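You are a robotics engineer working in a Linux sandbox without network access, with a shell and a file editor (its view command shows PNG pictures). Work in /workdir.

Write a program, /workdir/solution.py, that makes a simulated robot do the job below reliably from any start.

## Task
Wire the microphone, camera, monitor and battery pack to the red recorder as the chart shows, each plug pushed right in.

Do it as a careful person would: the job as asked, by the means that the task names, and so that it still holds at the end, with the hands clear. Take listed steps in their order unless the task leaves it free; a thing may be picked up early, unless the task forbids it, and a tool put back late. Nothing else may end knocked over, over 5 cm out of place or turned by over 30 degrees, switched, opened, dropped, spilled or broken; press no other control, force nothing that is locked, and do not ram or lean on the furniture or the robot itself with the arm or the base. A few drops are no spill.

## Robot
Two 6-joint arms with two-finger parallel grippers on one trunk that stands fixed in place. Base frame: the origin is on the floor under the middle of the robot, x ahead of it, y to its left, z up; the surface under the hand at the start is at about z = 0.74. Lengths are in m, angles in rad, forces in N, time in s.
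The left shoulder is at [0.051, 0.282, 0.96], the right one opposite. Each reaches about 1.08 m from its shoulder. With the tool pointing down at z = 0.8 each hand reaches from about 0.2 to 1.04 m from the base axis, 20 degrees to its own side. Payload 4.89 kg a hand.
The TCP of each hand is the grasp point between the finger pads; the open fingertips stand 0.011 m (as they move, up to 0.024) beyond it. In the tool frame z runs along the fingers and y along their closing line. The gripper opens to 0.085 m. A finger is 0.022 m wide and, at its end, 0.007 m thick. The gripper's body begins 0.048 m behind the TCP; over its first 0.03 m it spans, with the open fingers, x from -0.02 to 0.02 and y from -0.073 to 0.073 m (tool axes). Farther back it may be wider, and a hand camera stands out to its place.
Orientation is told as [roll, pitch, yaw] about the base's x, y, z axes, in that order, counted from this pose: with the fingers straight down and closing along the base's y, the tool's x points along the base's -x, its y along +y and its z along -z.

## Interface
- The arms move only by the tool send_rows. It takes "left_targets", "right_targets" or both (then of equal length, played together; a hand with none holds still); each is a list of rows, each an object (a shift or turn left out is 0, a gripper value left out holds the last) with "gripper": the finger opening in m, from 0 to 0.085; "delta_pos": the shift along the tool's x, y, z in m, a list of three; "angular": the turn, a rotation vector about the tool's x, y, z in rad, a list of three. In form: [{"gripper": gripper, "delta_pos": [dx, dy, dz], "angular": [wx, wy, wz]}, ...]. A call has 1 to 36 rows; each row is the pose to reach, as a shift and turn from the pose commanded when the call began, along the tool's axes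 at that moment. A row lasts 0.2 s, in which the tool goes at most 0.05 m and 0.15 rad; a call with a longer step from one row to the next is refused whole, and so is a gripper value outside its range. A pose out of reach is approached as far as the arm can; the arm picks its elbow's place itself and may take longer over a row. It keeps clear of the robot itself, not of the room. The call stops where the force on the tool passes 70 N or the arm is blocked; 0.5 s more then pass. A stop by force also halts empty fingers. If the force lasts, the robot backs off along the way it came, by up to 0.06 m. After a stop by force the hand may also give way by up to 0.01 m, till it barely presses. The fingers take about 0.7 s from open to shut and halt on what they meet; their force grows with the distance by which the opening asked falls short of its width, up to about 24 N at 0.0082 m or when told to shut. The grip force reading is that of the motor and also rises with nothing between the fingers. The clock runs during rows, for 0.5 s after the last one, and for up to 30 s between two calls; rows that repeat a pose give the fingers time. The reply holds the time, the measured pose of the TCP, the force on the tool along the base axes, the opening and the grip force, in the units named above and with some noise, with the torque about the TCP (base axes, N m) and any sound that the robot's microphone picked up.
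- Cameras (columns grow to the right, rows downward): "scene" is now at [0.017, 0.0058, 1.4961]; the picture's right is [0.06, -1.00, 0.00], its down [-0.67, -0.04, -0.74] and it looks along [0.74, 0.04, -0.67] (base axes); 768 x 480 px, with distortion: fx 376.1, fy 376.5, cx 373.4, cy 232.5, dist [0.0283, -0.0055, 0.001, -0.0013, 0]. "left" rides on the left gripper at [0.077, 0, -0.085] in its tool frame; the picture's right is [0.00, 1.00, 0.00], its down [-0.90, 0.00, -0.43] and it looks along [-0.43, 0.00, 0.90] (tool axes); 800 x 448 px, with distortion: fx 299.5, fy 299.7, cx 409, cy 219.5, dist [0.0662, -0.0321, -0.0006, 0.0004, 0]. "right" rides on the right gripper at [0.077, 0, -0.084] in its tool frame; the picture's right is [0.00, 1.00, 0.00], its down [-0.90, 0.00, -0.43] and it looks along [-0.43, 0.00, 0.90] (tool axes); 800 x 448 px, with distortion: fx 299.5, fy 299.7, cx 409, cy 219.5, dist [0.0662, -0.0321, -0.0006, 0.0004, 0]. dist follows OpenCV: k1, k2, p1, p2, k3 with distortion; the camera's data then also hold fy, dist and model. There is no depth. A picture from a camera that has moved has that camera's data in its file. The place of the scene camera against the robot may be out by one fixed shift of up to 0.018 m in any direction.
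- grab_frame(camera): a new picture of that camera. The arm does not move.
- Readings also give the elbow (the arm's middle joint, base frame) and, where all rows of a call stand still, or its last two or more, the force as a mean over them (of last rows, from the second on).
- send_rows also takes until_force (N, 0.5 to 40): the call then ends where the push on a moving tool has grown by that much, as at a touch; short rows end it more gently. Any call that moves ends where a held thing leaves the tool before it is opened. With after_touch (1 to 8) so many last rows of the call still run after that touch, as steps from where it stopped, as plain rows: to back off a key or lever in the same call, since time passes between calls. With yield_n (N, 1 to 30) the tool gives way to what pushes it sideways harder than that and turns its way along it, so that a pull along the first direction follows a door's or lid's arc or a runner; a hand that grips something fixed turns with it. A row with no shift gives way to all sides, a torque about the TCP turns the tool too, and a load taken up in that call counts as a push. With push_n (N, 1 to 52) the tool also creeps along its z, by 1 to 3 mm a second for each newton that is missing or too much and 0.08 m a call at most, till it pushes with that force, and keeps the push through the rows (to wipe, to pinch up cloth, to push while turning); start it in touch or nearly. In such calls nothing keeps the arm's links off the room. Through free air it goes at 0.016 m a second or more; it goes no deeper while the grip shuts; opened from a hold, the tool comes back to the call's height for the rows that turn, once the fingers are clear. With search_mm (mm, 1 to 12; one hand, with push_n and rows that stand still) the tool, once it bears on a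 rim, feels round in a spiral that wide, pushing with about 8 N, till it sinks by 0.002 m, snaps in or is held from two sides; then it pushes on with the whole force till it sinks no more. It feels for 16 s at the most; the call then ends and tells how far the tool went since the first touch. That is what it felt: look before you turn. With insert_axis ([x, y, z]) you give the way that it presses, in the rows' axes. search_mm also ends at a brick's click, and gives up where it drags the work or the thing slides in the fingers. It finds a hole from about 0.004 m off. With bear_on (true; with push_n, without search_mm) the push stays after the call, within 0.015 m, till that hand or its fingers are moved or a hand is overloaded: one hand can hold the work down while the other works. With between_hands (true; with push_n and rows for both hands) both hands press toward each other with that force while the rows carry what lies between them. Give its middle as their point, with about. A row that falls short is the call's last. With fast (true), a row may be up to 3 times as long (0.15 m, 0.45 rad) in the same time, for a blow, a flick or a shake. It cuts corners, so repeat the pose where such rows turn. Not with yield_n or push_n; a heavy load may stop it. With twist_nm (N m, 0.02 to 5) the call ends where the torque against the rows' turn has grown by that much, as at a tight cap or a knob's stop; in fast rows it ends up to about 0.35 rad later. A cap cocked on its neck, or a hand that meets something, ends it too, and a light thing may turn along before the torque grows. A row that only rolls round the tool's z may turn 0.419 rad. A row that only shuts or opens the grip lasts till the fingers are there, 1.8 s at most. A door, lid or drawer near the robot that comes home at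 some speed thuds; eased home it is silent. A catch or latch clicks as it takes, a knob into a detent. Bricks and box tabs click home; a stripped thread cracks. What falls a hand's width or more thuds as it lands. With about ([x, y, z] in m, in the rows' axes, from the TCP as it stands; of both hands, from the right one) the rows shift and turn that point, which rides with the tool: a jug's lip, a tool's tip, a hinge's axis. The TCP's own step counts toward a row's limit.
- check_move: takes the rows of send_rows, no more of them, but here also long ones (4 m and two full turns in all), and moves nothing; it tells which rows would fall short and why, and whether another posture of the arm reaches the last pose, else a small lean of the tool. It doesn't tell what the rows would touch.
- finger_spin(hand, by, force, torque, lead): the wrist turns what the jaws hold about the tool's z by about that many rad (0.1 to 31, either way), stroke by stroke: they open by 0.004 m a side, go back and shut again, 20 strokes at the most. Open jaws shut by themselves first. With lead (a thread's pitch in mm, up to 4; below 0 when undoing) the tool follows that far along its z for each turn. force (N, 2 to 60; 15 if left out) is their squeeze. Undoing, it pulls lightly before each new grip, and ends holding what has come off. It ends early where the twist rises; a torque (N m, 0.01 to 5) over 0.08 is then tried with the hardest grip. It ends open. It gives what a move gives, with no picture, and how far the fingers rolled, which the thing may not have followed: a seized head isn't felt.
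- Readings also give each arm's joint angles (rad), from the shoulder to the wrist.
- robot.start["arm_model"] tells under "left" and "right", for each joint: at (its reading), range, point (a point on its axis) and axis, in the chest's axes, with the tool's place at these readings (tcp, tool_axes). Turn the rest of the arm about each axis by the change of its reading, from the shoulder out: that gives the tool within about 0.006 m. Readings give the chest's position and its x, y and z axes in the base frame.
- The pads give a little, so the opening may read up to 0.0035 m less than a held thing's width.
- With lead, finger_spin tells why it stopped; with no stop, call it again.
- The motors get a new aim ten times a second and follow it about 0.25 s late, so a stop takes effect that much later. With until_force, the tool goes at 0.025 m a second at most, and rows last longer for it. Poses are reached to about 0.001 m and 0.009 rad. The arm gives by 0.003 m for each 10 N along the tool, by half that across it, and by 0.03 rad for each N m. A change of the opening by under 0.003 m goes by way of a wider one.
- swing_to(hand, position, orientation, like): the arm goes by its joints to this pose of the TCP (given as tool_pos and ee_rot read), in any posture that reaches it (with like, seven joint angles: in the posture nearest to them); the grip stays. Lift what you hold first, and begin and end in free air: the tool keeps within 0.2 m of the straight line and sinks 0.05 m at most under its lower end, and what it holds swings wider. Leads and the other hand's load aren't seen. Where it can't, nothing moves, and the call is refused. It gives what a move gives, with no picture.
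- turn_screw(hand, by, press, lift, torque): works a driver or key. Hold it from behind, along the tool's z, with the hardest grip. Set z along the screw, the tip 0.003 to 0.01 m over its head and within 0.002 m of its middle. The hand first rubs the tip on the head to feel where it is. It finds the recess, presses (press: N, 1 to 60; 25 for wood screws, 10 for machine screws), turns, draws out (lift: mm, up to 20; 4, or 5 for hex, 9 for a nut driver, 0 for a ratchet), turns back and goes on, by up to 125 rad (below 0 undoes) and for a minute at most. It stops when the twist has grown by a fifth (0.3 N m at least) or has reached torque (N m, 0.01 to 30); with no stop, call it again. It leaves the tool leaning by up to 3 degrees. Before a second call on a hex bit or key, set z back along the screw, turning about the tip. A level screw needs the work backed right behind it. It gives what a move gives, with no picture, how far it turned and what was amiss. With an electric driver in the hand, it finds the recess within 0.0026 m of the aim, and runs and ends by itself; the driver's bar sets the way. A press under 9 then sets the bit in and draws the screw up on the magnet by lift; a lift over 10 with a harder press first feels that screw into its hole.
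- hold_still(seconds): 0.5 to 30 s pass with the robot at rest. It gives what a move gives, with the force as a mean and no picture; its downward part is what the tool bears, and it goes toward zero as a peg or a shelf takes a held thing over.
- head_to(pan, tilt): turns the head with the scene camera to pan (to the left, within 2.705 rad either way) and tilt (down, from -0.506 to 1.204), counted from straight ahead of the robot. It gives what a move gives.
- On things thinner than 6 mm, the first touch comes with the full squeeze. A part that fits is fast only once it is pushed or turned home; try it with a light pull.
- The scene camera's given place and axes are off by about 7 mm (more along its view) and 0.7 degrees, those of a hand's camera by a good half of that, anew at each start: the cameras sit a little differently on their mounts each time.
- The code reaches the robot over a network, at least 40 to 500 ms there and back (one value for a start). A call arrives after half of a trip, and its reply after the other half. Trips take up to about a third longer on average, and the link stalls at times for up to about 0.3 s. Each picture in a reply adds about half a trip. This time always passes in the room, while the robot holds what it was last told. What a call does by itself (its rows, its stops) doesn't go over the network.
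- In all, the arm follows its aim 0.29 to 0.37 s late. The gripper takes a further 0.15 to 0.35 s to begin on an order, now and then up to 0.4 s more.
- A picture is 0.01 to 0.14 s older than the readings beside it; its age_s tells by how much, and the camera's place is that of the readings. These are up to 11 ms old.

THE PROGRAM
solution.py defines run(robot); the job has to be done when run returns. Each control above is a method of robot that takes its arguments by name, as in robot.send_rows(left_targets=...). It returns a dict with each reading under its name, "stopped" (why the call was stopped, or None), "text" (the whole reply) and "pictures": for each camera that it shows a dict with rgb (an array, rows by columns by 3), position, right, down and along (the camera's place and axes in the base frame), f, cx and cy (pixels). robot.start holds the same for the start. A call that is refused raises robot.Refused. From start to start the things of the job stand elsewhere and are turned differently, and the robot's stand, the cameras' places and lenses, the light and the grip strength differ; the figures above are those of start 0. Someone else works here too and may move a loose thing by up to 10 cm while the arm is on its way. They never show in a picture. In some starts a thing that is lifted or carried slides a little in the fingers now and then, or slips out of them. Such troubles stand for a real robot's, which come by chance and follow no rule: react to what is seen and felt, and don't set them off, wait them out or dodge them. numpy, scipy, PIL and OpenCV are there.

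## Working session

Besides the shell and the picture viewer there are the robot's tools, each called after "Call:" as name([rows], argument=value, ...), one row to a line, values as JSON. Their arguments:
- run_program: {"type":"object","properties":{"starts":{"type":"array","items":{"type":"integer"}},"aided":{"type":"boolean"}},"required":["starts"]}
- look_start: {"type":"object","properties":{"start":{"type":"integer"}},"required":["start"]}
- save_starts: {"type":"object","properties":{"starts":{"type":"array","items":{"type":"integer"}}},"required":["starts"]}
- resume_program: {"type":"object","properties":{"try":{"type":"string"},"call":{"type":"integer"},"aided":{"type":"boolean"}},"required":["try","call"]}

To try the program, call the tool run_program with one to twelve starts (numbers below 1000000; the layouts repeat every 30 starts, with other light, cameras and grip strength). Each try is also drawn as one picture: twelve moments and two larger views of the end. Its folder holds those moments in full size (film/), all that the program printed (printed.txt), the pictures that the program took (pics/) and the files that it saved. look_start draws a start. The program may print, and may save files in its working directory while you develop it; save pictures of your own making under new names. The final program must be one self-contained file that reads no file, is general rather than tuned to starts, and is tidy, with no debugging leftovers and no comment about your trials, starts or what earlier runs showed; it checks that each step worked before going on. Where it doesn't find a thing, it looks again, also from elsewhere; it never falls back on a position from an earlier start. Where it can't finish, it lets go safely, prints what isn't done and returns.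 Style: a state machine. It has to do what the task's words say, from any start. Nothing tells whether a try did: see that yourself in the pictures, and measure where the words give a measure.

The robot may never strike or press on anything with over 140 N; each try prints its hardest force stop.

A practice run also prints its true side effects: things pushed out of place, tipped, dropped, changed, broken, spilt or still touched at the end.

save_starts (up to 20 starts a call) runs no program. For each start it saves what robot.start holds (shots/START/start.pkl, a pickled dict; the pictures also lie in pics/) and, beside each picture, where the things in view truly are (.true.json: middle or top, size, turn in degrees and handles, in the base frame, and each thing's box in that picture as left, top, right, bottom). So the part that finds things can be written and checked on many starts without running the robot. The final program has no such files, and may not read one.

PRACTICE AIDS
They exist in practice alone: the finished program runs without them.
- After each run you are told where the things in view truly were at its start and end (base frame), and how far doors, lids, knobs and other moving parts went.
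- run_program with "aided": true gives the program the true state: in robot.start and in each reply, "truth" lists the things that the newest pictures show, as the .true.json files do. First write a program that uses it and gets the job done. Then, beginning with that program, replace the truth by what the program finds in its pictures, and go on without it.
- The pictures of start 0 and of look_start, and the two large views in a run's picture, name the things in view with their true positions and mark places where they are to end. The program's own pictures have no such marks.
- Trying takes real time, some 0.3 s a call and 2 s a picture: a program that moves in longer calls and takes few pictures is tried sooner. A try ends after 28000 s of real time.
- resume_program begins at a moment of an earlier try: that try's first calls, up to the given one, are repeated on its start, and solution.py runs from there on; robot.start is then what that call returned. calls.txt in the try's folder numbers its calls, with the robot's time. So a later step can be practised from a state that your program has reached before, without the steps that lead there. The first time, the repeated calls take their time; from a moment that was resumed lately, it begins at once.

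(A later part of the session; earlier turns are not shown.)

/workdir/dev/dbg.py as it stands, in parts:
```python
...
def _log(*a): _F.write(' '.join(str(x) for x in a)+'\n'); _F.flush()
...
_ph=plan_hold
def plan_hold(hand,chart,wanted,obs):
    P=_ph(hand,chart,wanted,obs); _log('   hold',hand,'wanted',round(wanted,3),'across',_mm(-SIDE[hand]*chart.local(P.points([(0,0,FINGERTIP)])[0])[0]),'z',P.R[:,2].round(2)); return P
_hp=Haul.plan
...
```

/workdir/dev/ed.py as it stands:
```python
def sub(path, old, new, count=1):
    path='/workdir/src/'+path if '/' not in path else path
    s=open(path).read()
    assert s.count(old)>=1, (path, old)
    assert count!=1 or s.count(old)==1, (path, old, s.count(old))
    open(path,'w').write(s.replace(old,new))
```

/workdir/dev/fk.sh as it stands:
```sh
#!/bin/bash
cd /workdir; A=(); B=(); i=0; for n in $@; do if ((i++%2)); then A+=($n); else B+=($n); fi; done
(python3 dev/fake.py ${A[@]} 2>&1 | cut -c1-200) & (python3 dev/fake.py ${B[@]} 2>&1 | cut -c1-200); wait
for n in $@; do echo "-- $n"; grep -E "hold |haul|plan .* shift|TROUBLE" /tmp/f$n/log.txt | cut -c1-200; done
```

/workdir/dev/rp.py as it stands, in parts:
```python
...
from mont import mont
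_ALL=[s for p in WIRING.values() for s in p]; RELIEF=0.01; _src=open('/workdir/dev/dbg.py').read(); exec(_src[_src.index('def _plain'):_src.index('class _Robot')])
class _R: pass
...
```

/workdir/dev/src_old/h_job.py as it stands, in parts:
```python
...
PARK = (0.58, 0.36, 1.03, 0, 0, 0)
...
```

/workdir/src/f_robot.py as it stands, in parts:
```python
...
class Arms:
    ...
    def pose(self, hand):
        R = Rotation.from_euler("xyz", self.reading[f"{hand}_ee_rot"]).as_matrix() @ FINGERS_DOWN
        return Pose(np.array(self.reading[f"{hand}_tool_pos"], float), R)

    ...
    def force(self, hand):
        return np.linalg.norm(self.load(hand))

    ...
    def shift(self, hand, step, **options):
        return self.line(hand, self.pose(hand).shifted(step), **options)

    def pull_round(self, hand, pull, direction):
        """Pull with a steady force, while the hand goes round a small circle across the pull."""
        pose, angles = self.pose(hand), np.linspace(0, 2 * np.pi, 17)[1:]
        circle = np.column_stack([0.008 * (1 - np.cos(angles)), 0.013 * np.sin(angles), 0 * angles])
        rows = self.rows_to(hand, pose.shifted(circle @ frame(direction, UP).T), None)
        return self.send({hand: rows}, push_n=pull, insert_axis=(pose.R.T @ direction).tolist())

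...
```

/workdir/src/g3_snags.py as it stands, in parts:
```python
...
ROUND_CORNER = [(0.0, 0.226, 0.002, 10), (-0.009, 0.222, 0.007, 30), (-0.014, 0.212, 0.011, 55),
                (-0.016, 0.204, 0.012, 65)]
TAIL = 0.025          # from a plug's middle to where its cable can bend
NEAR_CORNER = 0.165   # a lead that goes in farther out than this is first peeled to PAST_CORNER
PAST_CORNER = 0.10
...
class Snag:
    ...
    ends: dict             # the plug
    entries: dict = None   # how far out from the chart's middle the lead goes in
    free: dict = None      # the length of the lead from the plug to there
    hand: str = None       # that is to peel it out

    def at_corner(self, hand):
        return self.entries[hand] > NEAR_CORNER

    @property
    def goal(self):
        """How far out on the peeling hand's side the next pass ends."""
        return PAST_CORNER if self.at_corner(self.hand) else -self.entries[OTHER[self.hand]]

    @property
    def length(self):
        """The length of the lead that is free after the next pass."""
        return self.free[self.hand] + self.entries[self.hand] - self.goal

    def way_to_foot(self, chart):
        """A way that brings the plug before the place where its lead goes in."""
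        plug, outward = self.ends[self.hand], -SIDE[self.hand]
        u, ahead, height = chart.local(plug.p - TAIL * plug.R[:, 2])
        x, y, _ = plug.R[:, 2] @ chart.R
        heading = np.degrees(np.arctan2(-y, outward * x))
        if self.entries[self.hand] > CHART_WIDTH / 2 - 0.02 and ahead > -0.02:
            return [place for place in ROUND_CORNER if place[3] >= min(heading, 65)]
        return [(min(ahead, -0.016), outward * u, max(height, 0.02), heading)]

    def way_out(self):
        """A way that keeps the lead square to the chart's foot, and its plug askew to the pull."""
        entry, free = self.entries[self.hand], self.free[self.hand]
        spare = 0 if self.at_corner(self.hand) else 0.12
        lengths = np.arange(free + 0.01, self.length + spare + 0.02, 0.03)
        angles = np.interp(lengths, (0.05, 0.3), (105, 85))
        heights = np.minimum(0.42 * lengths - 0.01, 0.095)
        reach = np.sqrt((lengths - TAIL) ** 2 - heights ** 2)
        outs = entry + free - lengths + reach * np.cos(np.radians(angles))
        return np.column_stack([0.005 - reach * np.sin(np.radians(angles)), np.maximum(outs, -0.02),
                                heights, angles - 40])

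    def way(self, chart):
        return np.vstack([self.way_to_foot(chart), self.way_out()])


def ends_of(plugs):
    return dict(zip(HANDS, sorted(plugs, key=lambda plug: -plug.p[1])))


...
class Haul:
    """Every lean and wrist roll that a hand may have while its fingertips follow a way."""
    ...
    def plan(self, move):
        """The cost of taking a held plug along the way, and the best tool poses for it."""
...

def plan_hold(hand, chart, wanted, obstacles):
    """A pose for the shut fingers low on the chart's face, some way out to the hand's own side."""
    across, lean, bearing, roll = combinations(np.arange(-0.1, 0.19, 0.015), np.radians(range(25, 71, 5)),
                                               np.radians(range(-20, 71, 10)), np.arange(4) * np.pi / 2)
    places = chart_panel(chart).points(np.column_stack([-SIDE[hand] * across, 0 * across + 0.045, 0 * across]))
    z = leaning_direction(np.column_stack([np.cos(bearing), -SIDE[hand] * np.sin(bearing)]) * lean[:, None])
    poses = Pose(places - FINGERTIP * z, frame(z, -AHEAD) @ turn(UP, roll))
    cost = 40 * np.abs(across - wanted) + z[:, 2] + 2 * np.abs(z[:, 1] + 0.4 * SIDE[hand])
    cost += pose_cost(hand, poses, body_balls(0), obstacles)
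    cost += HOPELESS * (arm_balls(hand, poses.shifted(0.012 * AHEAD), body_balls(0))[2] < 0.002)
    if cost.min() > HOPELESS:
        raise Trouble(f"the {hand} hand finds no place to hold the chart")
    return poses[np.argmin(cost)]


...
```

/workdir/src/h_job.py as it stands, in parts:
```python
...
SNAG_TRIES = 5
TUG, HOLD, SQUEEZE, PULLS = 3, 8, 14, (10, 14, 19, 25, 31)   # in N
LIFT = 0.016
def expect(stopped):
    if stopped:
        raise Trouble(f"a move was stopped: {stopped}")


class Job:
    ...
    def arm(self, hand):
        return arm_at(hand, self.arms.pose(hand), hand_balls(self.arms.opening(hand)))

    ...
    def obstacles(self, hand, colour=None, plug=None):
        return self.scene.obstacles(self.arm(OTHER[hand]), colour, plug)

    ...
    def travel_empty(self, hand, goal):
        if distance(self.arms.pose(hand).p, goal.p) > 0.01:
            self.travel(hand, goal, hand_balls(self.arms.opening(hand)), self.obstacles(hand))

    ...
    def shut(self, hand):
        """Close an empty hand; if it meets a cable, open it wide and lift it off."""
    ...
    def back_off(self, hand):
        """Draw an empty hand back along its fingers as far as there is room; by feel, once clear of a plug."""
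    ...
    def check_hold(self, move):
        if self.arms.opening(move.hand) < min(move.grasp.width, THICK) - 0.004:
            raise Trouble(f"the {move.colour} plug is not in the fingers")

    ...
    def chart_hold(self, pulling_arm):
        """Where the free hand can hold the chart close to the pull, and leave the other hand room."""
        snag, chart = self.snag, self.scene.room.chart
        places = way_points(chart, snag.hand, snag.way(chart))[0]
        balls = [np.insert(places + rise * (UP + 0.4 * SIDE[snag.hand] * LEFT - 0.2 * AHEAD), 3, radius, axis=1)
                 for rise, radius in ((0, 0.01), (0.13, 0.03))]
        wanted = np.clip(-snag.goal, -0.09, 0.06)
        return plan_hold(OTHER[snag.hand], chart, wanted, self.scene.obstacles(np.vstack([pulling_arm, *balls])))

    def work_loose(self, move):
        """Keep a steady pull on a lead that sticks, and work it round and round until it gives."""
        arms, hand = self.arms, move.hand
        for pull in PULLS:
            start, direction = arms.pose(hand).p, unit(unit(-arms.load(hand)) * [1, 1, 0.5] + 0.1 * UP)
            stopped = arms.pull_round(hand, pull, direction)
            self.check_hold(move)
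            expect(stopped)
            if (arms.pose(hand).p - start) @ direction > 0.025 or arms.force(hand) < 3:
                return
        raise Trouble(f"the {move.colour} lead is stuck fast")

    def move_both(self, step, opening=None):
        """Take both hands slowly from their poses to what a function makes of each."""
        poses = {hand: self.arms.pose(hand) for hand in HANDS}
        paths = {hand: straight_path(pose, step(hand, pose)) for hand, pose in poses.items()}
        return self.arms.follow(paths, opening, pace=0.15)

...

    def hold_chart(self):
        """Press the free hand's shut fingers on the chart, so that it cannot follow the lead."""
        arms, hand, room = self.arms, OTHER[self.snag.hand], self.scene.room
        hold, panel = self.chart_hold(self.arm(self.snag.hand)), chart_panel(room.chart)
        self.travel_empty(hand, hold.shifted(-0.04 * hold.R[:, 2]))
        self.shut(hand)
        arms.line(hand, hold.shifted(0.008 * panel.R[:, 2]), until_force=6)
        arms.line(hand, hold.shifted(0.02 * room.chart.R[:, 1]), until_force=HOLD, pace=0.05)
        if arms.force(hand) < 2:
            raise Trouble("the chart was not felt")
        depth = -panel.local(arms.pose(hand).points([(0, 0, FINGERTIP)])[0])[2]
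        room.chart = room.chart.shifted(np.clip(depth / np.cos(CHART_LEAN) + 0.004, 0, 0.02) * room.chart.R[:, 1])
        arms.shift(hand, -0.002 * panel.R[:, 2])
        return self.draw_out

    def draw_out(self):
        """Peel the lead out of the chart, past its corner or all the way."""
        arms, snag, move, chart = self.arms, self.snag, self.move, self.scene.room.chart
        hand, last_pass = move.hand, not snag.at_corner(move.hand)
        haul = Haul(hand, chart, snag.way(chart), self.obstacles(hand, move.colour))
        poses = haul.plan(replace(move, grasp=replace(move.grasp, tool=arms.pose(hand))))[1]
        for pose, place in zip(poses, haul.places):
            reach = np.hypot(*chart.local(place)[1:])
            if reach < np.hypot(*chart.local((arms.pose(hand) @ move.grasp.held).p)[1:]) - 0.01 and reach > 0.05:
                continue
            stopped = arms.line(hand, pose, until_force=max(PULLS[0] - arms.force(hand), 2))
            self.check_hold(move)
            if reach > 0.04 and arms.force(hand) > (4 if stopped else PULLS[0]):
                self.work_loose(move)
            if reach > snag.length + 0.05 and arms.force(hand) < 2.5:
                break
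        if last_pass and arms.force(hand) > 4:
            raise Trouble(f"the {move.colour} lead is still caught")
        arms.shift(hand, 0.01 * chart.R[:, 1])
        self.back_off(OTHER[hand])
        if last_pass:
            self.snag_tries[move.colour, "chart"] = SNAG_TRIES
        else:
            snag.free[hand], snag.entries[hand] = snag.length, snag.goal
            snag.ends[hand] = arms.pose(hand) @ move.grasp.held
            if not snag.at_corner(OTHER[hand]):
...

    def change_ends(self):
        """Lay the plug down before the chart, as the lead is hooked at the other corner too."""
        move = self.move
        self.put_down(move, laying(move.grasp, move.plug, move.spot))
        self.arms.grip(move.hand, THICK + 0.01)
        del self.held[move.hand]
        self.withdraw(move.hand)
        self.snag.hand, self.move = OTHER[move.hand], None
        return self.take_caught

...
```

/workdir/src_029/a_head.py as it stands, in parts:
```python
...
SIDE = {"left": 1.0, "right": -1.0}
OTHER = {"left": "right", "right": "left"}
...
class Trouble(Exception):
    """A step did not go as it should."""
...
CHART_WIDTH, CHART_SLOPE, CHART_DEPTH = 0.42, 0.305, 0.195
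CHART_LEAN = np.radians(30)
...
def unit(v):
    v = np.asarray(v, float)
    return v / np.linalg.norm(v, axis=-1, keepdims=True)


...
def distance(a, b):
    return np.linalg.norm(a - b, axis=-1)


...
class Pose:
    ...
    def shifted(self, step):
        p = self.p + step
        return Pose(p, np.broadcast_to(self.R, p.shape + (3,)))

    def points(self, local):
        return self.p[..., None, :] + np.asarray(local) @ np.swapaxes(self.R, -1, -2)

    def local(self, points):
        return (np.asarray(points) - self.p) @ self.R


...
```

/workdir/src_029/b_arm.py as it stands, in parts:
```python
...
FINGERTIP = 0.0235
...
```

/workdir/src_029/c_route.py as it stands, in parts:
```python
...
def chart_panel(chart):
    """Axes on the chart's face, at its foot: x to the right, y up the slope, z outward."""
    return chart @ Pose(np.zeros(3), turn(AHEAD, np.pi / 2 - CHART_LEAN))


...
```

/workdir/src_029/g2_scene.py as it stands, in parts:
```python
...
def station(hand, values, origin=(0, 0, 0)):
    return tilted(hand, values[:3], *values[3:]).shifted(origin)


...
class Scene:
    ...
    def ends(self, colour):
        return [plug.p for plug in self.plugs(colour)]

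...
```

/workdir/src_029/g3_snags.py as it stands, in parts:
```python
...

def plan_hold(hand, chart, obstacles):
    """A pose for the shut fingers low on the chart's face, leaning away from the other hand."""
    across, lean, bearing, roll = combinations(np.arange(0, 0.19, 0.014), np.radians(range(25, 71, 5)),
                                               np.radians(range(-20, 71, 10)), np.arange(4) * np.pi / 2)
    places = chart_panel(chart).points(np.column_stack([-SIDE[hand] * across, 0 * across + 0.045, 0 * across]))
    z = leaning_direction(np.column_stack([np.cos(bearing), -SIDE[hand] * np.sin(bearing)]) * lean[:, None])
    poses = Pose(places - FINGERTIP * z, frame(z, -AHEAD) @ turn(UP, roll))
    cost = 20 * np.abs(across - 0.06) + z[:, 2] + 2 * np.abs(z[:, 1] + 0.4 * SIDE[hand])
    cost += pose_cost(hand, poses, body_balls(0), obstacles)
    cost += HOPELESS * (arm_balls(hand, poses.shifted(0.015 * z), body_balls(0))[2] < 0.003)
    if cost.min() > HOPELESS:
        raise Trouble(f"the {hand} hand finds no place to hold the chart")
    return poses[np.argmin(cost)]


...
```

```bash
cd /workdir; sed -n '/== hold_chart/,$p' runs/032_start182/log.txt | cut -c1-190 | head -90; sed -n '/== hold_chart/,$p' runs/032_start199/log.txt | cut -c1-220
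```

```text
== hold_chart (call 30)
   hold left wanted -0.09 across -10.0 z [ 0.54 -0.45 -0.71]
31 t58 l n16  p[934.7 -93.1 821.5] F[ 0.4  0.2 -0.1] o1 T0.03 w0.0000   
32 t60 l n1 until=6 p[ 950.6 -114.4  800.6] F[-0.3 -0.5  0.4] o1 T0.01 w0.0000   
33 t62 l n14 until=8 p[ 960.3 -115.1  801.6] F[-1.7  0.   2.5] o0 T0.02 w0.0000  stopped in row 7 (left hand): the force on the tool changed by as much as was asked; the comman 
34 t63 l n1  p[ 960.3 -115.1  801.1] F[-3.9 -0.5  6.1] o1 T0.07 w0.0000   
   hold_chart took 19s cpu 1s file 3
   haul 1.5 [0.0, 0.0, 0.0, 0.0] turns [26, 15, 14, 14]
35 t65 r n4 until=8 p[ 949.8 -364.8  767. ] F[ 0.7  1.1 -0.5] o8 T0.01 w0.0129   
36 t67 r n2 until=8 p[ 932.6 -358.9  772.2] F[ 5.2  1.5 -2.5] o10 T0.14 w0.0130   
37 t69 r n2 until=8 p[ 918.9 -344.7  776.3] F[ 5.7 -0.7 -3.4] o13 T0.18 w0.0130   
38 t70 r n2 until=8 p[ 913.3 -330.4  777. ] F[ 5.5 -4.4 -3.1] o14 T0.25 w0.0130   
   haul 1.5 [0.0] turns [33]
39 t72 r n5 until=8 p[ 922.8 -308.2  780.5] F[ 1.6 -6.4 -4.5] o10 T0.30 w0.0130   
40 t73 r n2 until=3 p[ 922.4 -308.3  781.2] F[ 1.6 -5.8 -3.7] o7 T0.23 w0.0130  stopped in row 1 (right hand): the force on the tool changed by as much as was asked; the comma 
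41 t76 r n8 push_=8 p[ 922.9 -306.6  781.6] F[ 4.4 -5.5 -3.6] o10 T0.19 w0.0130   
42 t80 r n16 push_=8 p[ 921.5 -303.2  783. ] F[ 3.1 -3.7 -3.4] o10 T0.11 w0.0130   
   haul 1.3 [0.0] turns [33]
43 t82 r n5 until=8 p[ 924.3 -332.9  778.7] F[ 4.2  5.6 -2.4] o8 T0.13 w0.0130   
44 t83 r n2 until=3 p[ 919.9 -333.   785. ] F[ 2.4  2.3 -0.3] o4 T0.04 w0.0130  stopped in row 1 (right hand): the force on the tool changed by as much as was asked; the comma 
45 t86 r n8 push_=8 p[ 917.5 -333.1  788.8] F[ 4.5  2.2 -2.8] o6 T0.06 w0.0130   
46 t90 r n16 push_=8 p[ 913.  -332.6  797.6] F[ 4.1  0.9 -0.9] o10 T0.11 w0.0128   
   haul 0.2 [0.0] turns [1]
47 t91 r n1 until=8 p[ 915.9 -337.3  776.8] F[0.7 0.3 0. ] o2 T0.05 w0.0128   
48 t93 r n2 until=3 p[ 911.6 -336.2  778.5] F[ 0.9  0.2 -0.5] o5 T0.03 w0.0128  stopped in row 1 (right hand): the force on the tool changed by as much as was asked; the comma 
49 t95 r n8 push_=8 p[ 906.5 -334.8  779.7] F[ 3.7  2.4 -1.4] o6 T0.04 w0.0128   
50 t99 r n16 push_=8 p[ 902.  -334.5  782.6] F[ 2.8  0.4 -0.5] o9 T0.10 w0.0128   
   haul 1.5 [0.0] turns [32]
51 t101 r n5 until=8 p[ 921.4 -308.1  779.4] F[-1.  -1.5 -0.3] o1 T0.09 w0.0128   
52 t103 r n2 until=3 p[ 913.9 -290.4  788.6] F[-0.7 -1.4 -0.6] o1 T0.05 w0.0128  stopped in row 2 (right hand): the force on the tool changed by as much as was asked; the comma 
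53 t105 r n8 push_=12 p[ 908.9 -280.6  793.1] F[ 2.7 -3.3 -3.1] o7 T0.13 w0.0128   
54 t109 r n16 push_=12 p[ 905.  -271.8  798.2] F[ 3.4 -5.3 -4.4] o12 T0.18 w0.0132   
   haul 1.4 [0.0] turns [19]
55 t113 r n3 until=8 p[ 922.9 -334.8  780.4] F[0.  2.1 0.1] o1 T0.03 w0.0132   
56 t115 r n2 until=3 p[ 909.9 -332.3  797.5] F[ 0.8  0.8 -1.6] o1 T0.03 w0.0128  stopped in row 2 (right hand): the force on the tool changed by as much as was asked; the comma 
57 t117 r n8 push_=12 p[ 904.3 -331.5  806.1] F[ 3.4  1.3 -3.2] o5 T0.05 w0.0128   
58 t121 r n16 push_=12 p[ 894.6 -330.2  819.4] F[ 4.3  0.4 -2. ] o11 T0.02 w0.0128   
   haul 0.3 [0.0] turns [15]
59 t124 r n2 until=8 p[ 915.6 -336.5  777.1] F[ 0.  -0.3  0. ] o3 T0.05 w0.0128   
60 t126 r n2 until=3 p[ 890.2 -331.7  788.9] F[ 0.3 -1.  -0.4] o3 T0.06 w0.0128  stopped in row 2 (right hand): the force on the tool changed by as much as was asked; the comma 
61 t129 r n8 push_=12 p[ 881.8 -330.8  790.5] F[ 4.3  0.  -2.3] o8 T0.10 w0.0128   
62 t133 r n16 push_=12 p[ 873.3 -329.3  793.6] F[ 6.3  0.4 -2.1] o11 T0.07 w0.0128   
   haul 1.5 [0.0] turns [32]
63 t136 r n5 until=8 p[ 922.3 -307.6  780.9] F[-0.7 -0.5  1.9] o1 T0.05 w0.0128   
64 t139 r n2 until=3 p[ 905.8 -272.9  799.3] F[-0.1 -0.3  0.9] o2 T0.03 w0.0128  stopped in row 2 (right hand): the force on the tool changed by as much as was asked; the comma 
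65 t141 r n8 push_=16 p[ 898.8 -258.9  805.8] F[ 3.9 -5.9 -4.3] o9 T0.21 w0.0134   
== draw_out (call 65)
   haul 0.9 [0.0, 0.0, 0.0, 0.0, 0.0, 0.0, 0.0] turns [20, 16, 1, 1, 1, 1, 1]
66 t145 r n3 until=2 p[ 905.2 -316.8  781.6] F[-0.6  1.   0.3] o1 T0.03 w0.0134   
67 t146 r n3 until=8.79584054212077 p[ 893.7 -302.9  785.8] F[-0.3  0.4 -0.6] o1 T0.03 w0.0134   
68 t148 r n1 until=9.218975032409334 p[ 880.5 -285.3  791.2] F[ 5.  -2.8 -4. ] o10 T0.21 w0.0134   
69 t150 r n1 until=3.011437916137541 p[ 878.1 -282.1  792.6] F[ 2.9 -2.3 -2.3] o8 T0.13 w0.0134  stopped in row 1 (right hand): the force on the tool changed by as much as was asked; the com
70 t153 r n16 push_=10 p[ 872.8 -279.2  796.1] F[ 5.  -2.9 -3.2] o10 T0.18 w0.0134   
71 t157 r n16 push_=14 p[ 865.  -274.7  799.6] F[ 7.2 -4.2 -4.6] o16 T0.27 w0.0134   
72 t161 r n16 push_=19 p[ 846.8 -263.1  808.5] F[ 3.4 -1.4 -2.2] o6 T0.06 w0.0134   
73 t165 r n16 push_=25 p[ 816.  -250.5  822.3] F[ 4.   0.6 -2.8] o7 T0.09 w0.0134   
74 t166 r n1  p[ 825.3 -250.5  821.8] F[-0.1  0.2 -1.1] o2 T0.01 w0.0134   
75 t167 l n2  p[ 937.4 -102.2  832.2] F[ 0.4 -0.3 -0.7] o1 T0.04 w0.0000   
76 t169 l n1 until=4 p[919.7 -87.9 851.3] F[ 0.8 -0.1 -0.2] o1 T0.01 w0.0000   
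   draw_out took 75s cpu 1s file 3
== hold_chart (call 76)
   hold left wanted 0.06 across 65.0 z [ 0.44 -0.37 -0.82]
77 t172 l n4  p[944.9 -25.5 830.2] F[ 0.2 -0.4  0.1] o1 T0.02 w0.0000   
78 t174 l n1 until=6 p[954.7 -41.5 805.3] F[-2.2 -1.8  1.1] o1 T0.03 w0.0000  stopped in row 1 (left hand): the force on the tool changed by as much as was asked; the comman 
79 t176 l n14 until=8 p[958.5 -39.9 805.3] F[-1.8 -0.2  2.3] o2 T0.02 w0.0000  stopped in row 5 (left hand): the force on the tool changed by as much as was asked; the comman 
80 t177 l n1  p[958.5 -39.8 805.2] F[-3.2 -2.1  2. ] o1 T0.12 w0.0000   
   hold_chart took 13s cpu 1s file 3
== draw_out (call 80)
   haul 0.1 [0.0, 0.0, 0.0, 0.0, 0.0, 0.0, 0.0, 0.0, 0.0, 0.0, 0.0, 0.0, 0.0, 0.0, 0.0, 0.0, 0.0, 0.0, 0.0] turns [2, 2, 2, 1, 1, 1, 1, 1, 1, 1, 1, 1, 1, 1, 1, 1, 1, 1, 1]
81 t180 r n1 until=8.951191151829848 p[ 826.3 -251.   827.1] F[ 1.9 -0.1 -1.8] o6 T0.07 w0.0130   
82 t181 r n1 until=7.380839829258241 p[ 815.3 -230.   828.3] F[ 3.1 -0.3 -2.4] o9 T0.10 w0.0130   
83 t183 r n1 until=6.0680793497325 p[ 808.4 -208.4  826.4] F[ 4.3 -1.6 -2.4] o9 T0.13 w0.0131   
84 t185 r n1 until=4.822162613600153 p[ 792.6 -194.8  832.8] F[ 5.3 -1.6 -1.6] o9 T0.10 w0.0131   
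85 t186 r n1 until=4.237188186310436 p[ 779.6 -184.   838.2] F[ 4.9 -0.4 -2.6] o10 T0.09 w0.0131   
86 t188 r n1 until=4.438525375406266 p[ 766.2 -170.8  845.4] F[ 4.3 -0.9 -2.8] o9 T0.07 w0.0131   
87 t189 r n1 until=4.790393488947558 p[ 754.  -160.7  851.6] F[ 5.6 -0.7 -3. ] o9 T0.12 w0.0131   
88 t191 r n1 until=3.6085995274900826 p[ 739.  -149.1  856.8] F[ 5.  -0.9 -2.4] o9 T0.12 w0.0131   
89 t192 r n1 until=4.381281284847942 p[ 724.5 -140.4  859.7] F[ 6.  -0.3 -2.4] o10 T0.16 w0.0131   
90 t194 r n1 until=3.5308424041456528 p[ 713.8 -133.8  859.1] F[ 2.   0.5 -0.9] o5 T0.06 w0.0131  stopped in row 1 (right hand): the force on the tool changed by as much as was asked; the co
91 t196 r n1 until=7.750555624159602 p[ 695.8 -123.4  861.6] F[ 7.5 -0.3 -3.6] o9 T0.21 w0.0131   
92 t197 r n1 until=2 p[ 690.4 -121.7  861.8] F[ 2.   0.6 -1.2] o2 T0.05 w0.0131  stopped in row 1 (right hand): the force on the tool changed by as much as was asked; the comma 
93 t199 r n2 until=7.591681084241541 p[ 671.7 -120.3  860.7] F[ 2.4  0.1 -1.6] o3 T0.10 w0.0131  stopped in row 1 (right hand): the force on the tool changed by as much as was asked; the com
94 t200 r n2 until=7.113826062067638 p[ 660.6 -120.   861.1] F[ 3.   0.3 -1.2] o2 T0.07 w0.0131  stopped in row 1 (right hand): the force on the tool changed by as much as was asked; the com
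95 t202 r n3 until=6.75500385208241 p[ 650.8 -120.4  861.9] F[ 3.1  1.3 -1.2] o3 T0.04 w0.0131  stopped in row 1 (right hand): the force on the tool changed by as much as was asked; the comm
96 t203 r n3 until=6.4306863404850505 p[ 640.4 -120.1  861. ] F[ 3.4  1.  -0.5] o4 T0.04 w0.0131  stopped in row 1 (right hand): the force on the tool changed by as much as was asked; the co
97 t205 r n4 until=6.420893966365345 p[ 632.2 -119.9  861.2] F[ 3.2  0.3 -1.5] o4 T0.09 w0.0131  stopped in row 1 (right hand): the force on the tool changed by as much as was asked; the com
98 t206 r n4 until=6.4531704298063595 p[ 626.1 -119.9  861.1] F[ 3.3  0.  -1.3] o3 T0.07 w0.0131  stopped in row 1 (right hand): the force on the tool changed by as much as was asked; the co
99 t208 r n5 until=6.45317042980636 p[ 619.4 -119.6  861.3] F[ 3.1  1.6 -1. ] o3 T0.09 w0.0131  stopped in row 1 (right hand): the force on the tool changed by as much as was asked; the comm
100 t209 r n1  p[ 629.  -119.5  860.9] F[ 0.  -0.1 -0.2] o0 T0.01 w0.0131   
101 t210 l n2  p[930.  -34.5 849.2] F[-0.1  0.   0. ] o0 T0.04 w0.0000   
== hold_chart (call 28)
   hold right wanted -0.09 across -85.0 z [ 0.44  0.37 -0.82]
29 t57 r n14  p[941.2  -7.2 831.6] F[ 0.9 -0.9 -0.1] o0 T0.02 w0.0000   
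30 t59 r n1 until=6 p[951.7  11.3 801.7] F[ 0.  -1.1  0.5] o1 T0.02 w0.0000   
31 t61 r n13 until=8 p[959.7  10.6 801. ] F[-0.1 -1.1  0.8] o1 T0.05 w0.0000  stopped in row 6 (right hand): the force on the tool changed by as much as was asked; the comma 
TROUBLE the chart was not felt
   hold_chart took 19s cpu 1s file 3
```

View /workdir/runs/032_start182/film.png

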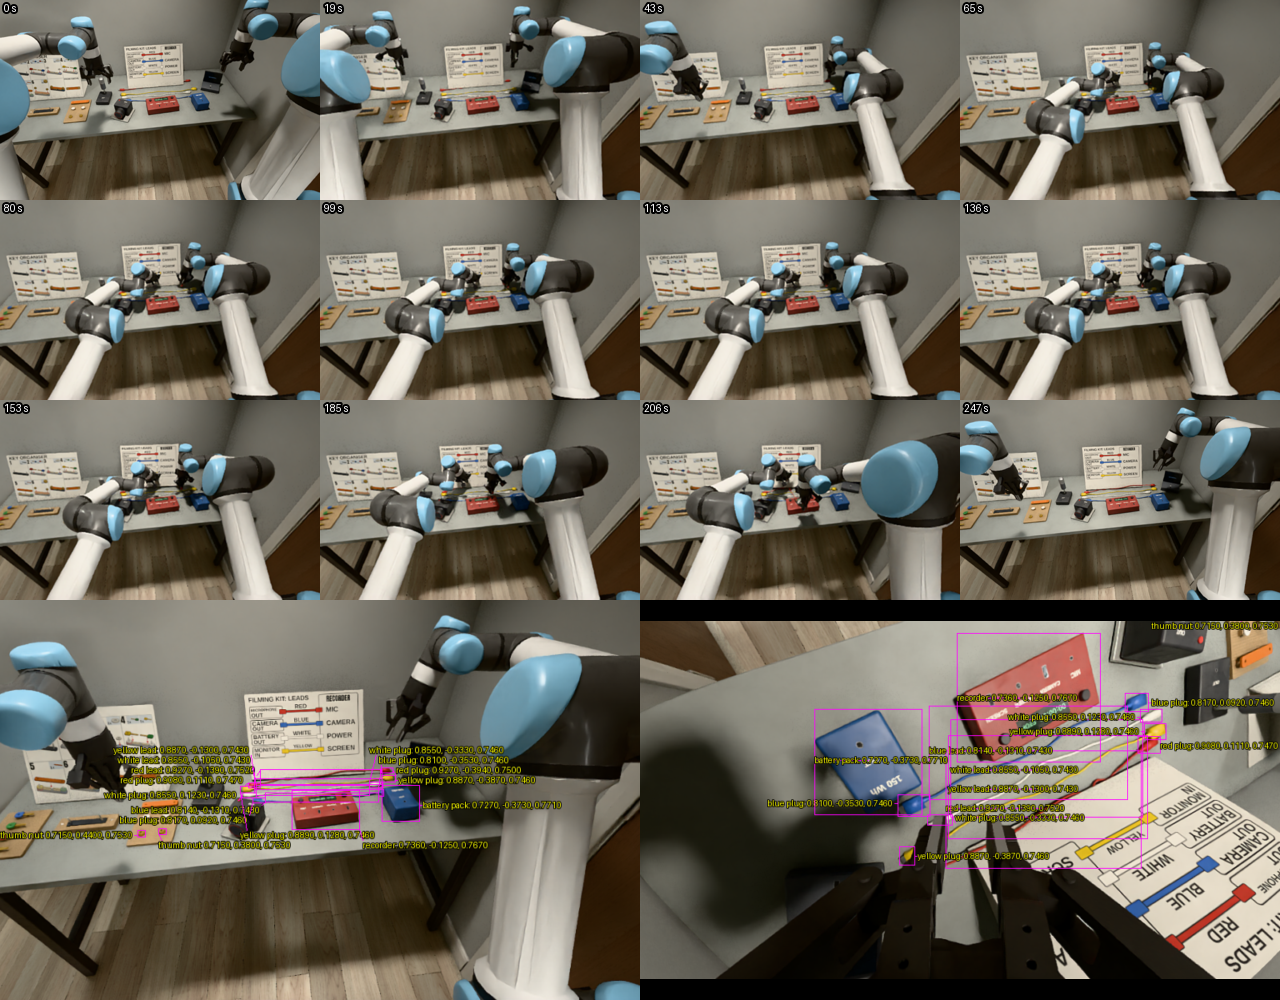

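```bash
cd /workdir; python3 - <<'EOF'
exec(open('/workdir/dev/ed.py').read())
s=open('src/g3_snags.py').read()
a=s.index('    def at_corner'); b=s.index('def ends_of')
s=s[:a]+'''    @property
    def last_pass(self):
        return self.entries[OTHER[self.hand]] < NEAR_CORNER

    @property
    def goal(self):
        """How far out on the peeling hand's side the next pass ends."""
        return -self.entries[OTHER[self.hand]] if self.last_pass else PAST_CORNER

    @property
    def length(self):
        """The length of the lead that is free after the next pass."""
        return self.free[self.hand] + self.entries[self.hand] - self.goal

    def way_to_foot(self, chart):
        """A way that brings the plug before the place where its lead goes in."""
        plug, outward = self.ends[self.hand], -SIDE[self.hand]
        u, ahead, height = chart.local(plug.p - TAIL * plug.R[:, 2])
        x, y, _ = plug.R[:, 2] @ chart.R
        heading = np.degrees(np.arctan2(-y, outward * x))
        if self.entries[self.hand] > CHART_WIDTH / 2 - 0.02 and ahead > -0.02:
            return [place for place in ROUND_CORNER if place[3] >= min(heading, 65)]
        return [(min(ahead, -0.016), outward * u, max(height, 0.02), heading)]

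    def way(self, chart):
        """A way that peels the lead off along the chart's foot, with the plug askew to the pull."""
        entry, free = self.entries[self.hand], self.free[self.hand]
        lengths = np.arange(free + 0.015, self.length + 0.02 + 0.12 * self.last_pass, 0.025)
        angles = np.interp(lengths, (0.06, 0.15, 0.3), (125, 100, 85))
        heights = np.minimum(0.42 * lengths - 0.01, 0.095)
        reach = np.sqrt((lengths - TAIL) ** 2 - heights ** 2)
        outs = entry + free - lengths + reach * np.cos(np.radians(angles))
        line = np.column_stack([0.005 - reach * np.sin(np.radians(angles)), np.maximum(outs, -0.02),
                                heights, np.interp(lengths, (0.08, 0.3), (85, 45))])
        return np.vstack([self.way_to_foot(chart), line])


'''+s[b:]
open('src/g3_snags.py','w').write(s)
sub('g3_snags.py','def plan_hold(hand, chart, wanted, obstacles):\n    """A pose for the shut fingers low on the chart\'s face, some way out to the hand\'s own side."""','def plan_hold(hand, chart, obstacles):\n    """A pose for the shut fingers low on the chart\'s face, as near its middle as the hand can reach."""')
sub('g3_snags.py','np.arange(-0.1, 0.19, 0.015)','np.arange(0, 0.19, 0.014)')
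sub('g3_snags.py','40 * np.abs(across - wanted)','40 * across')
sub('/workdir/dev/dbg.py',"def plan_hold(hand,chart,wanted,obs):\n    P=_ph(hand,chart,wanted,obs); _log('   hold',hand,'wanted',round(wanted,3),","def plan_hold(hand,chart,obs):\n    P=_ph(hand,chart,obs); _log('   hold',hand,")
sub('h_job.py','''        wanted = np.clip(-snag.goal, -0.09, 0.06)
        return plan_hold(OTHER[snag.hand], chart, wanted, self''','''        return plan_hold(OTHER[snag.hand], chart, self''')
sub('h_job.py','Where the free hand can hold the chart close to the pull, and leave','Where the free hand can hold the chart and leave')
s=open('src/h_job.py').read()
a=s.index('    def work_loose'); b=s.index('    def move_both')
s=s[:a]+'''    def work_loose(self, move, direction):
        """Draw on a lead that sticks, slowly and no harder than it takes, until it has given way."""
        arms, hand, gains = self.arms, move.hand, []
        for pull in PULLS:
            while True:
                start = arms.pose(hand).p
                stopped = arms.pull_round(hand, pull, direction)
                self.check_hold(move)
                expect(stopped)
                gains.append((arms.pose(hand).p - start) @ direction)
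                if sum(gains) > 0.025:
                    return
                if gains[-1] < 0.005:
                    break
        raise Trouble(f"the {move.colour} lead is stuck fast")

'''+s[b:]
a=s.index('    def hold_chart'); b=s.index('    def change_ends')
s=s[:a]+'''    def hold_chart(self):
        """Press the free hand's shut fingers on the chart, so that it cannot follow the lead."""
        arms, hand, room = self.arms, OTHER[self.snag.hand], self.scene.room
        hold, panel = self.chart_hold(self.arm(self.snag.hand)), chart_panel(room.chart)
        back = room.chart.R[:, 1]
        self.travel_empty(hand, hold.shifted(-0.04 * hold.R[:, 2]))
        self.shut(hand)
        arms.line(hand, hold.shifted(0.01 * panel.R[:, 2]), until_force=6)
        if not arms.line(hand, hold.shifted(0.025 * back), until_force=HOLD, pace=0.05) and arms.force(hand) < 2:
            raise Trouble("the chart was not felt")
        depth = -panel.local(arms.pose(hand).points([(0, 0, FINGERTIP)])[0])[2]
        room.chart = room.chart.shifted(np.clip(depth / np.cos(CHART_LEAN) + 0.004, 0, 0.02) * back)
        for _ in range(3):
            if arms.force(hand) < HOLD:
                arms.shift(hand, -0.002 * panel.R[:, 2])
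        return self.draw_out

    def draw_out(self):
        """Peel the lead out of the chart: all the way, or past the corner if both its ends are hooked."""
        arms, snag, move, chart = self.arms, self.snag, self.move, self.scene.room.chart
        hand, other = move.hand, OTHER[move.hand]
        haul = Haul(hand, chart, snag.way(chart), self.obstacles(hand, move.colour))
        poses = haul.plan(move)[1]
        last_entry = chart.points([(-SIDE[hand] * snag.goal, 0, 0)])[0]
        step, runs_free = 0, False
        while step < len(poses) and not runs_free:
            sticks = arms.line(hand, poses[step], until_force=7) or arms.force(hand) > 7
            self.check_hold(move)
            plug, beyond = (arms.pose(hand) @ move.grasp.held).p, min(step + 2, len(poses) - 1)
            if sticks and step >= len(snag.way_to_foot(chart)):
                self.work_loose(move, unit(haul.places[beyond] - plug - 0.02 * chart.R[:, 1]))
                plug = (arms.pose(hand) @ move.grasp.held).p
                step = np.argmin(distance(haul.places, plug))
            runs_free = not sticks and arms.force(hand) < 2.5 and distance(plug, last_entry) > snag.length + 0.04
            step += 1
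        if snag.last_pass and not runs_free:
            raise Trouble(f"the {move.colour} lead is still caught")
        arms.shift(hand, 0.01 * chart.R[:, 1])
        self.scene.cables[move.colour] = np.zeros((0, 3))
        self.back_off(other)
        self.travel_empty(other, station(other, PARK))
        if not snag.last_pass:
            return self.change_ends
        self.snag_tries[move.colour, "chart"] = SNAG_TRIES
        return self.lay_down

'''+s[b:]
open('src/h_job.py','w').write(s)
sub('h_job.py','''        self.snag.hand, self.move = OTHER[move.hand], None
''','''        self.snag.entries[move.hand] = PAST_CORNER
        self.snag.hand, self.move = OTHER[move.hand], None
''')
sub('h_job.py','(10, 14, 19, 25, 31)','(12, 15, 18, 22, 26, 26)')
EOF
dev/fk.sh 9 11 13 17 26 27 29 25
```

```text
--- 11
[2] take_caught: the left hand finds no place to hold the chart
plugged 0 setbacks 1 calls 51 [] real 9s cpu 9s
sim 159 cpu 9
--- 17
plugged 0 setbacks 1 calls 94 [] real 19s cpu 28s
sim 241 cpu 18
--- 27
plugged 0 setbacks 1 calls 52 [] real 13s cpu 40s
sim 151 cpu 13
--- 25
plugged 0 setbacks 1 calls 48 [] real 10s cpu 50s
sim 142 cpu 10
--- 9
plugged 0 setbacks 1 calls 88 [] real 17s cpu 18s
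sim 234 cpu 17
--- 13
plugged 0 setbacks 1 calls 51 [] real 9s cpu 26s
sim 145 cpu 9
--- 26
[2] let_go: no clear way for the right hand
[3] recover: no clear way for the left hand
[4] recover: no clear way for the left hand
[5] recover: no clear way for the left hand
[6] recover: no clear way for the left hand
[7] recover: no clear way for the left hand
[8] recover: no clear way for the left hand
[9] recover: no clear way for the left hand
[10] recover: no clear way for the left hand
[11] recover: no clear way for the left hand
[12] recover: no clear way for the left hand
[13] recover: no clear way for the left hand
Not done: blue plug in recorder CAMERA, blue plug in camera OUT, white plug in battery OUT, yellow plug in monitor IN, yellow plug in recorder SCREEN, white plug in recorder POWER, red plug in microph
plugged 0 setbacks 13 calls 83 [] real 28s cpu 54s
sim 214 cpu 27
--- 29
plugged 0 setbacks 1 calls 75 [] real 10s cpu 64s
sim 218 cpu 10
-- 9
   hold right across -0.0 z [ 0.44  0.37 -0.82]
   hold right across -0.0 z [ 0.44  0.37 -0.82]
   haul 5.9 [0.0, 0.0, 0.0, 0.1, 0.0, 0.2, 0.0, 0.0, 0.0, 0.0, 0.0] turns [10, 14, 20, 14, 10, 15, 1, 11, 1, 2, 2]
   hold left across -0.0 z [ 0.44 -0.37 -0.82]
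   hold left across -0.0 z [ 0.44 -0.37 -0.82]
   haul 3.7 [0.6, 0.1, 0.0, 0.0, 0.0, 0.0, 0.0, 0.0, 0.0, 0.0, 0.0, 0.0, 0.0, 0.0, 0.0, 0.1, 0.0, 0.0, 0.0, 0.0, 0.0, 0.0, 0.0, 0.0] turns [20, 29, 21, 14, 13, 1, 1, 1, 1, 2, 17, 2, 2, 2, 2, 2, 1, 1, 
-- 11
   hold right across 14.0 z [ 0.61  0.35 -0.71]
   hold right across 14.0 z [ 0.61  0.35 -0.71]
   haul 5.7 [0.5, 0.2, 0.0, 0.0, 0.1, 0.1, 0.0, 0.0, 0.0, 0.0, 0.0] turns [9, 15, 28, 14, 18, 14, 1, 1, 1, 2, 2]
TROUBLE the left hand finds no place to hold the chart
-- 13
   hold left across 126.0 z [ 0.63 -0.11 -0.77]
   hold left across 126.0 z [ 0.63 -0.11 -0.77]
   haul 2.7 [0.2, 0.0, 0.0, 0.0, 0.0, 0.0, 0.0, 0.0, 0.0, 0.0, 0.0, 0.0, 0.0, 0.0, 0.0, 0.0, 0.0] turns [15, 19, 14, 14, 13, 14, 1, 1, 1, 1, 16, 2, 2, 1, 1, 1, 1]
-- 17
   hold right across -0.0 z [ 0.44  0.37 -0.82]
   hold right across -0.0 z [ 0.44  0.37 -0.82]
   haul 8.0 [0.0, 0.0, 0.0, 0.0, 0.0, 0.1, 0.0, 0.0, 0.0, 0.0, 0.0, 0.0] turns [15, 19, 14, 14, 10, 24, 1, 11, 11, 1, 1, 2]
   hold left across 98.0 z [ 0.56 -0.32 -0.77]
   hold left across 98.0 z [ 0.56 -0.32 -0.77]
   haul 5.0 [0.1, 0.2, 0.0, 0.1, 0.0, 0.0, 0.0, 0.0, 0.0, 0.0, 0.0, 0.0, 0.0, 0.0, 0.0, 0.0, 0.0, 0.0, 0.0, 0.0, 0.0, 0.0, 0.0, 0.0, 0.0] turns [13, 28, 14, 20, 19, 14, 1, 1, 1, 1, 10, 16, 2, 2, 1, 1,
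-- 26
   hold right across 70.0 z [ 0.61  0.35 -0.71]
   hold right across 70.0 z [ 0.61  0.35 -0.71]
   haul 3.7 [0.5, 0.2, 0.0, 0.1, 0.1, 0.0, 0.0, 0.0, 0.0, 0.0, 0.0] turns [11, 29, 14, 17, 13, 1, 1, 1, 1, 1, 2]
   hold left across 182.0 z [ 0.66 -0.24 -0.71]
   hold left across 182.0 z [ 0.66 -0.24 -0.71]
   haul 11.3 [0.1, 0.0, 0.0, 0.0, 0.1, 0.0, 0.0, 0.0, 0.0, 0.0, 0.0, 0.0, 0.0, 0.0, 0.0, 0.0, 0.0, 0.0, 0.0, 0.0, 0.0, 0.0, 0.0] turns [12, 15, 28, 13, 28, 14, 1, 1, 14, 11, 17, 11, 2, 1, 10, 1, 1, 1,
TROUBLE no clear way for the right hand
TROUBLE no clear way for the left hand
TROUBLE no clear way for the left hand
TROUBLE no clear way for the left hand
TROUBLE no clear way for the left hand
TROUBLE no clear way for the left hand
TROUBLE no clear way for the left hand
TROUBLE no clear way for the left hand
TROUBLE no clear way for the left hand
TROUBLE no clear way for the left hand
TROUBLE no clear way for the left hand
TROUBLE no clear way for the left hand
-- 27
   hold left across 0.0 z [ 0.38 -0.32 -0.87]
   hold left across 0.0 z [ 0.38 -0.32 -0.87]
   haul 3.3 [0.1, 0.1, 0.0, 0.0, 0.0, 0.0, 0.0, 0.0, 0.0, 0.0, 0.0, 0.0, 0.0, 0.0, 0.0, 0.0, 0.0, 0.0, 0.0] turns [19, 16, 29, 14, 19, 1, 1, 1, 1, 10, 17, 2, 2, 2, 2, 2, 1, 11, 1]
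-- 29
   hold left across -0.0 z [ 0.44 -0.37 -0.82]
   hold left across -0.0 z [ 0.44 -0.37 -0.82]
   haul 7.0 [0.3, 0.0, 0.0, 0.0, 0.2, 0.0, 0.0, 0.0, 0.0, 0.0, 0.0, 0.0, 0.0, 0.0, 0.0, 0.1, 0.0, 0.0] turns [21, 14, 19, 14, 23, 1, 1, 1, 10, 1, 11, 1, 1, 1, 1, 10, 2, 11]
-- 25
   hold left across 98.0 z [ 0.56 -0.32 -0.77]
   hold left across 98.0 z [ 0.56 -0.32 -0.77]
   haul 2.9 [0.1, 0.0, 0.0, 0.0, 0.1, 0.0, 0.0, 0.0, 0.0, 0.0, 0.0, 0.0, 0.0, 0.0] turns [19, 15, 14, 14, 20, 1, 1, 10, 1, 1, 1, 1, 1, 1]
```

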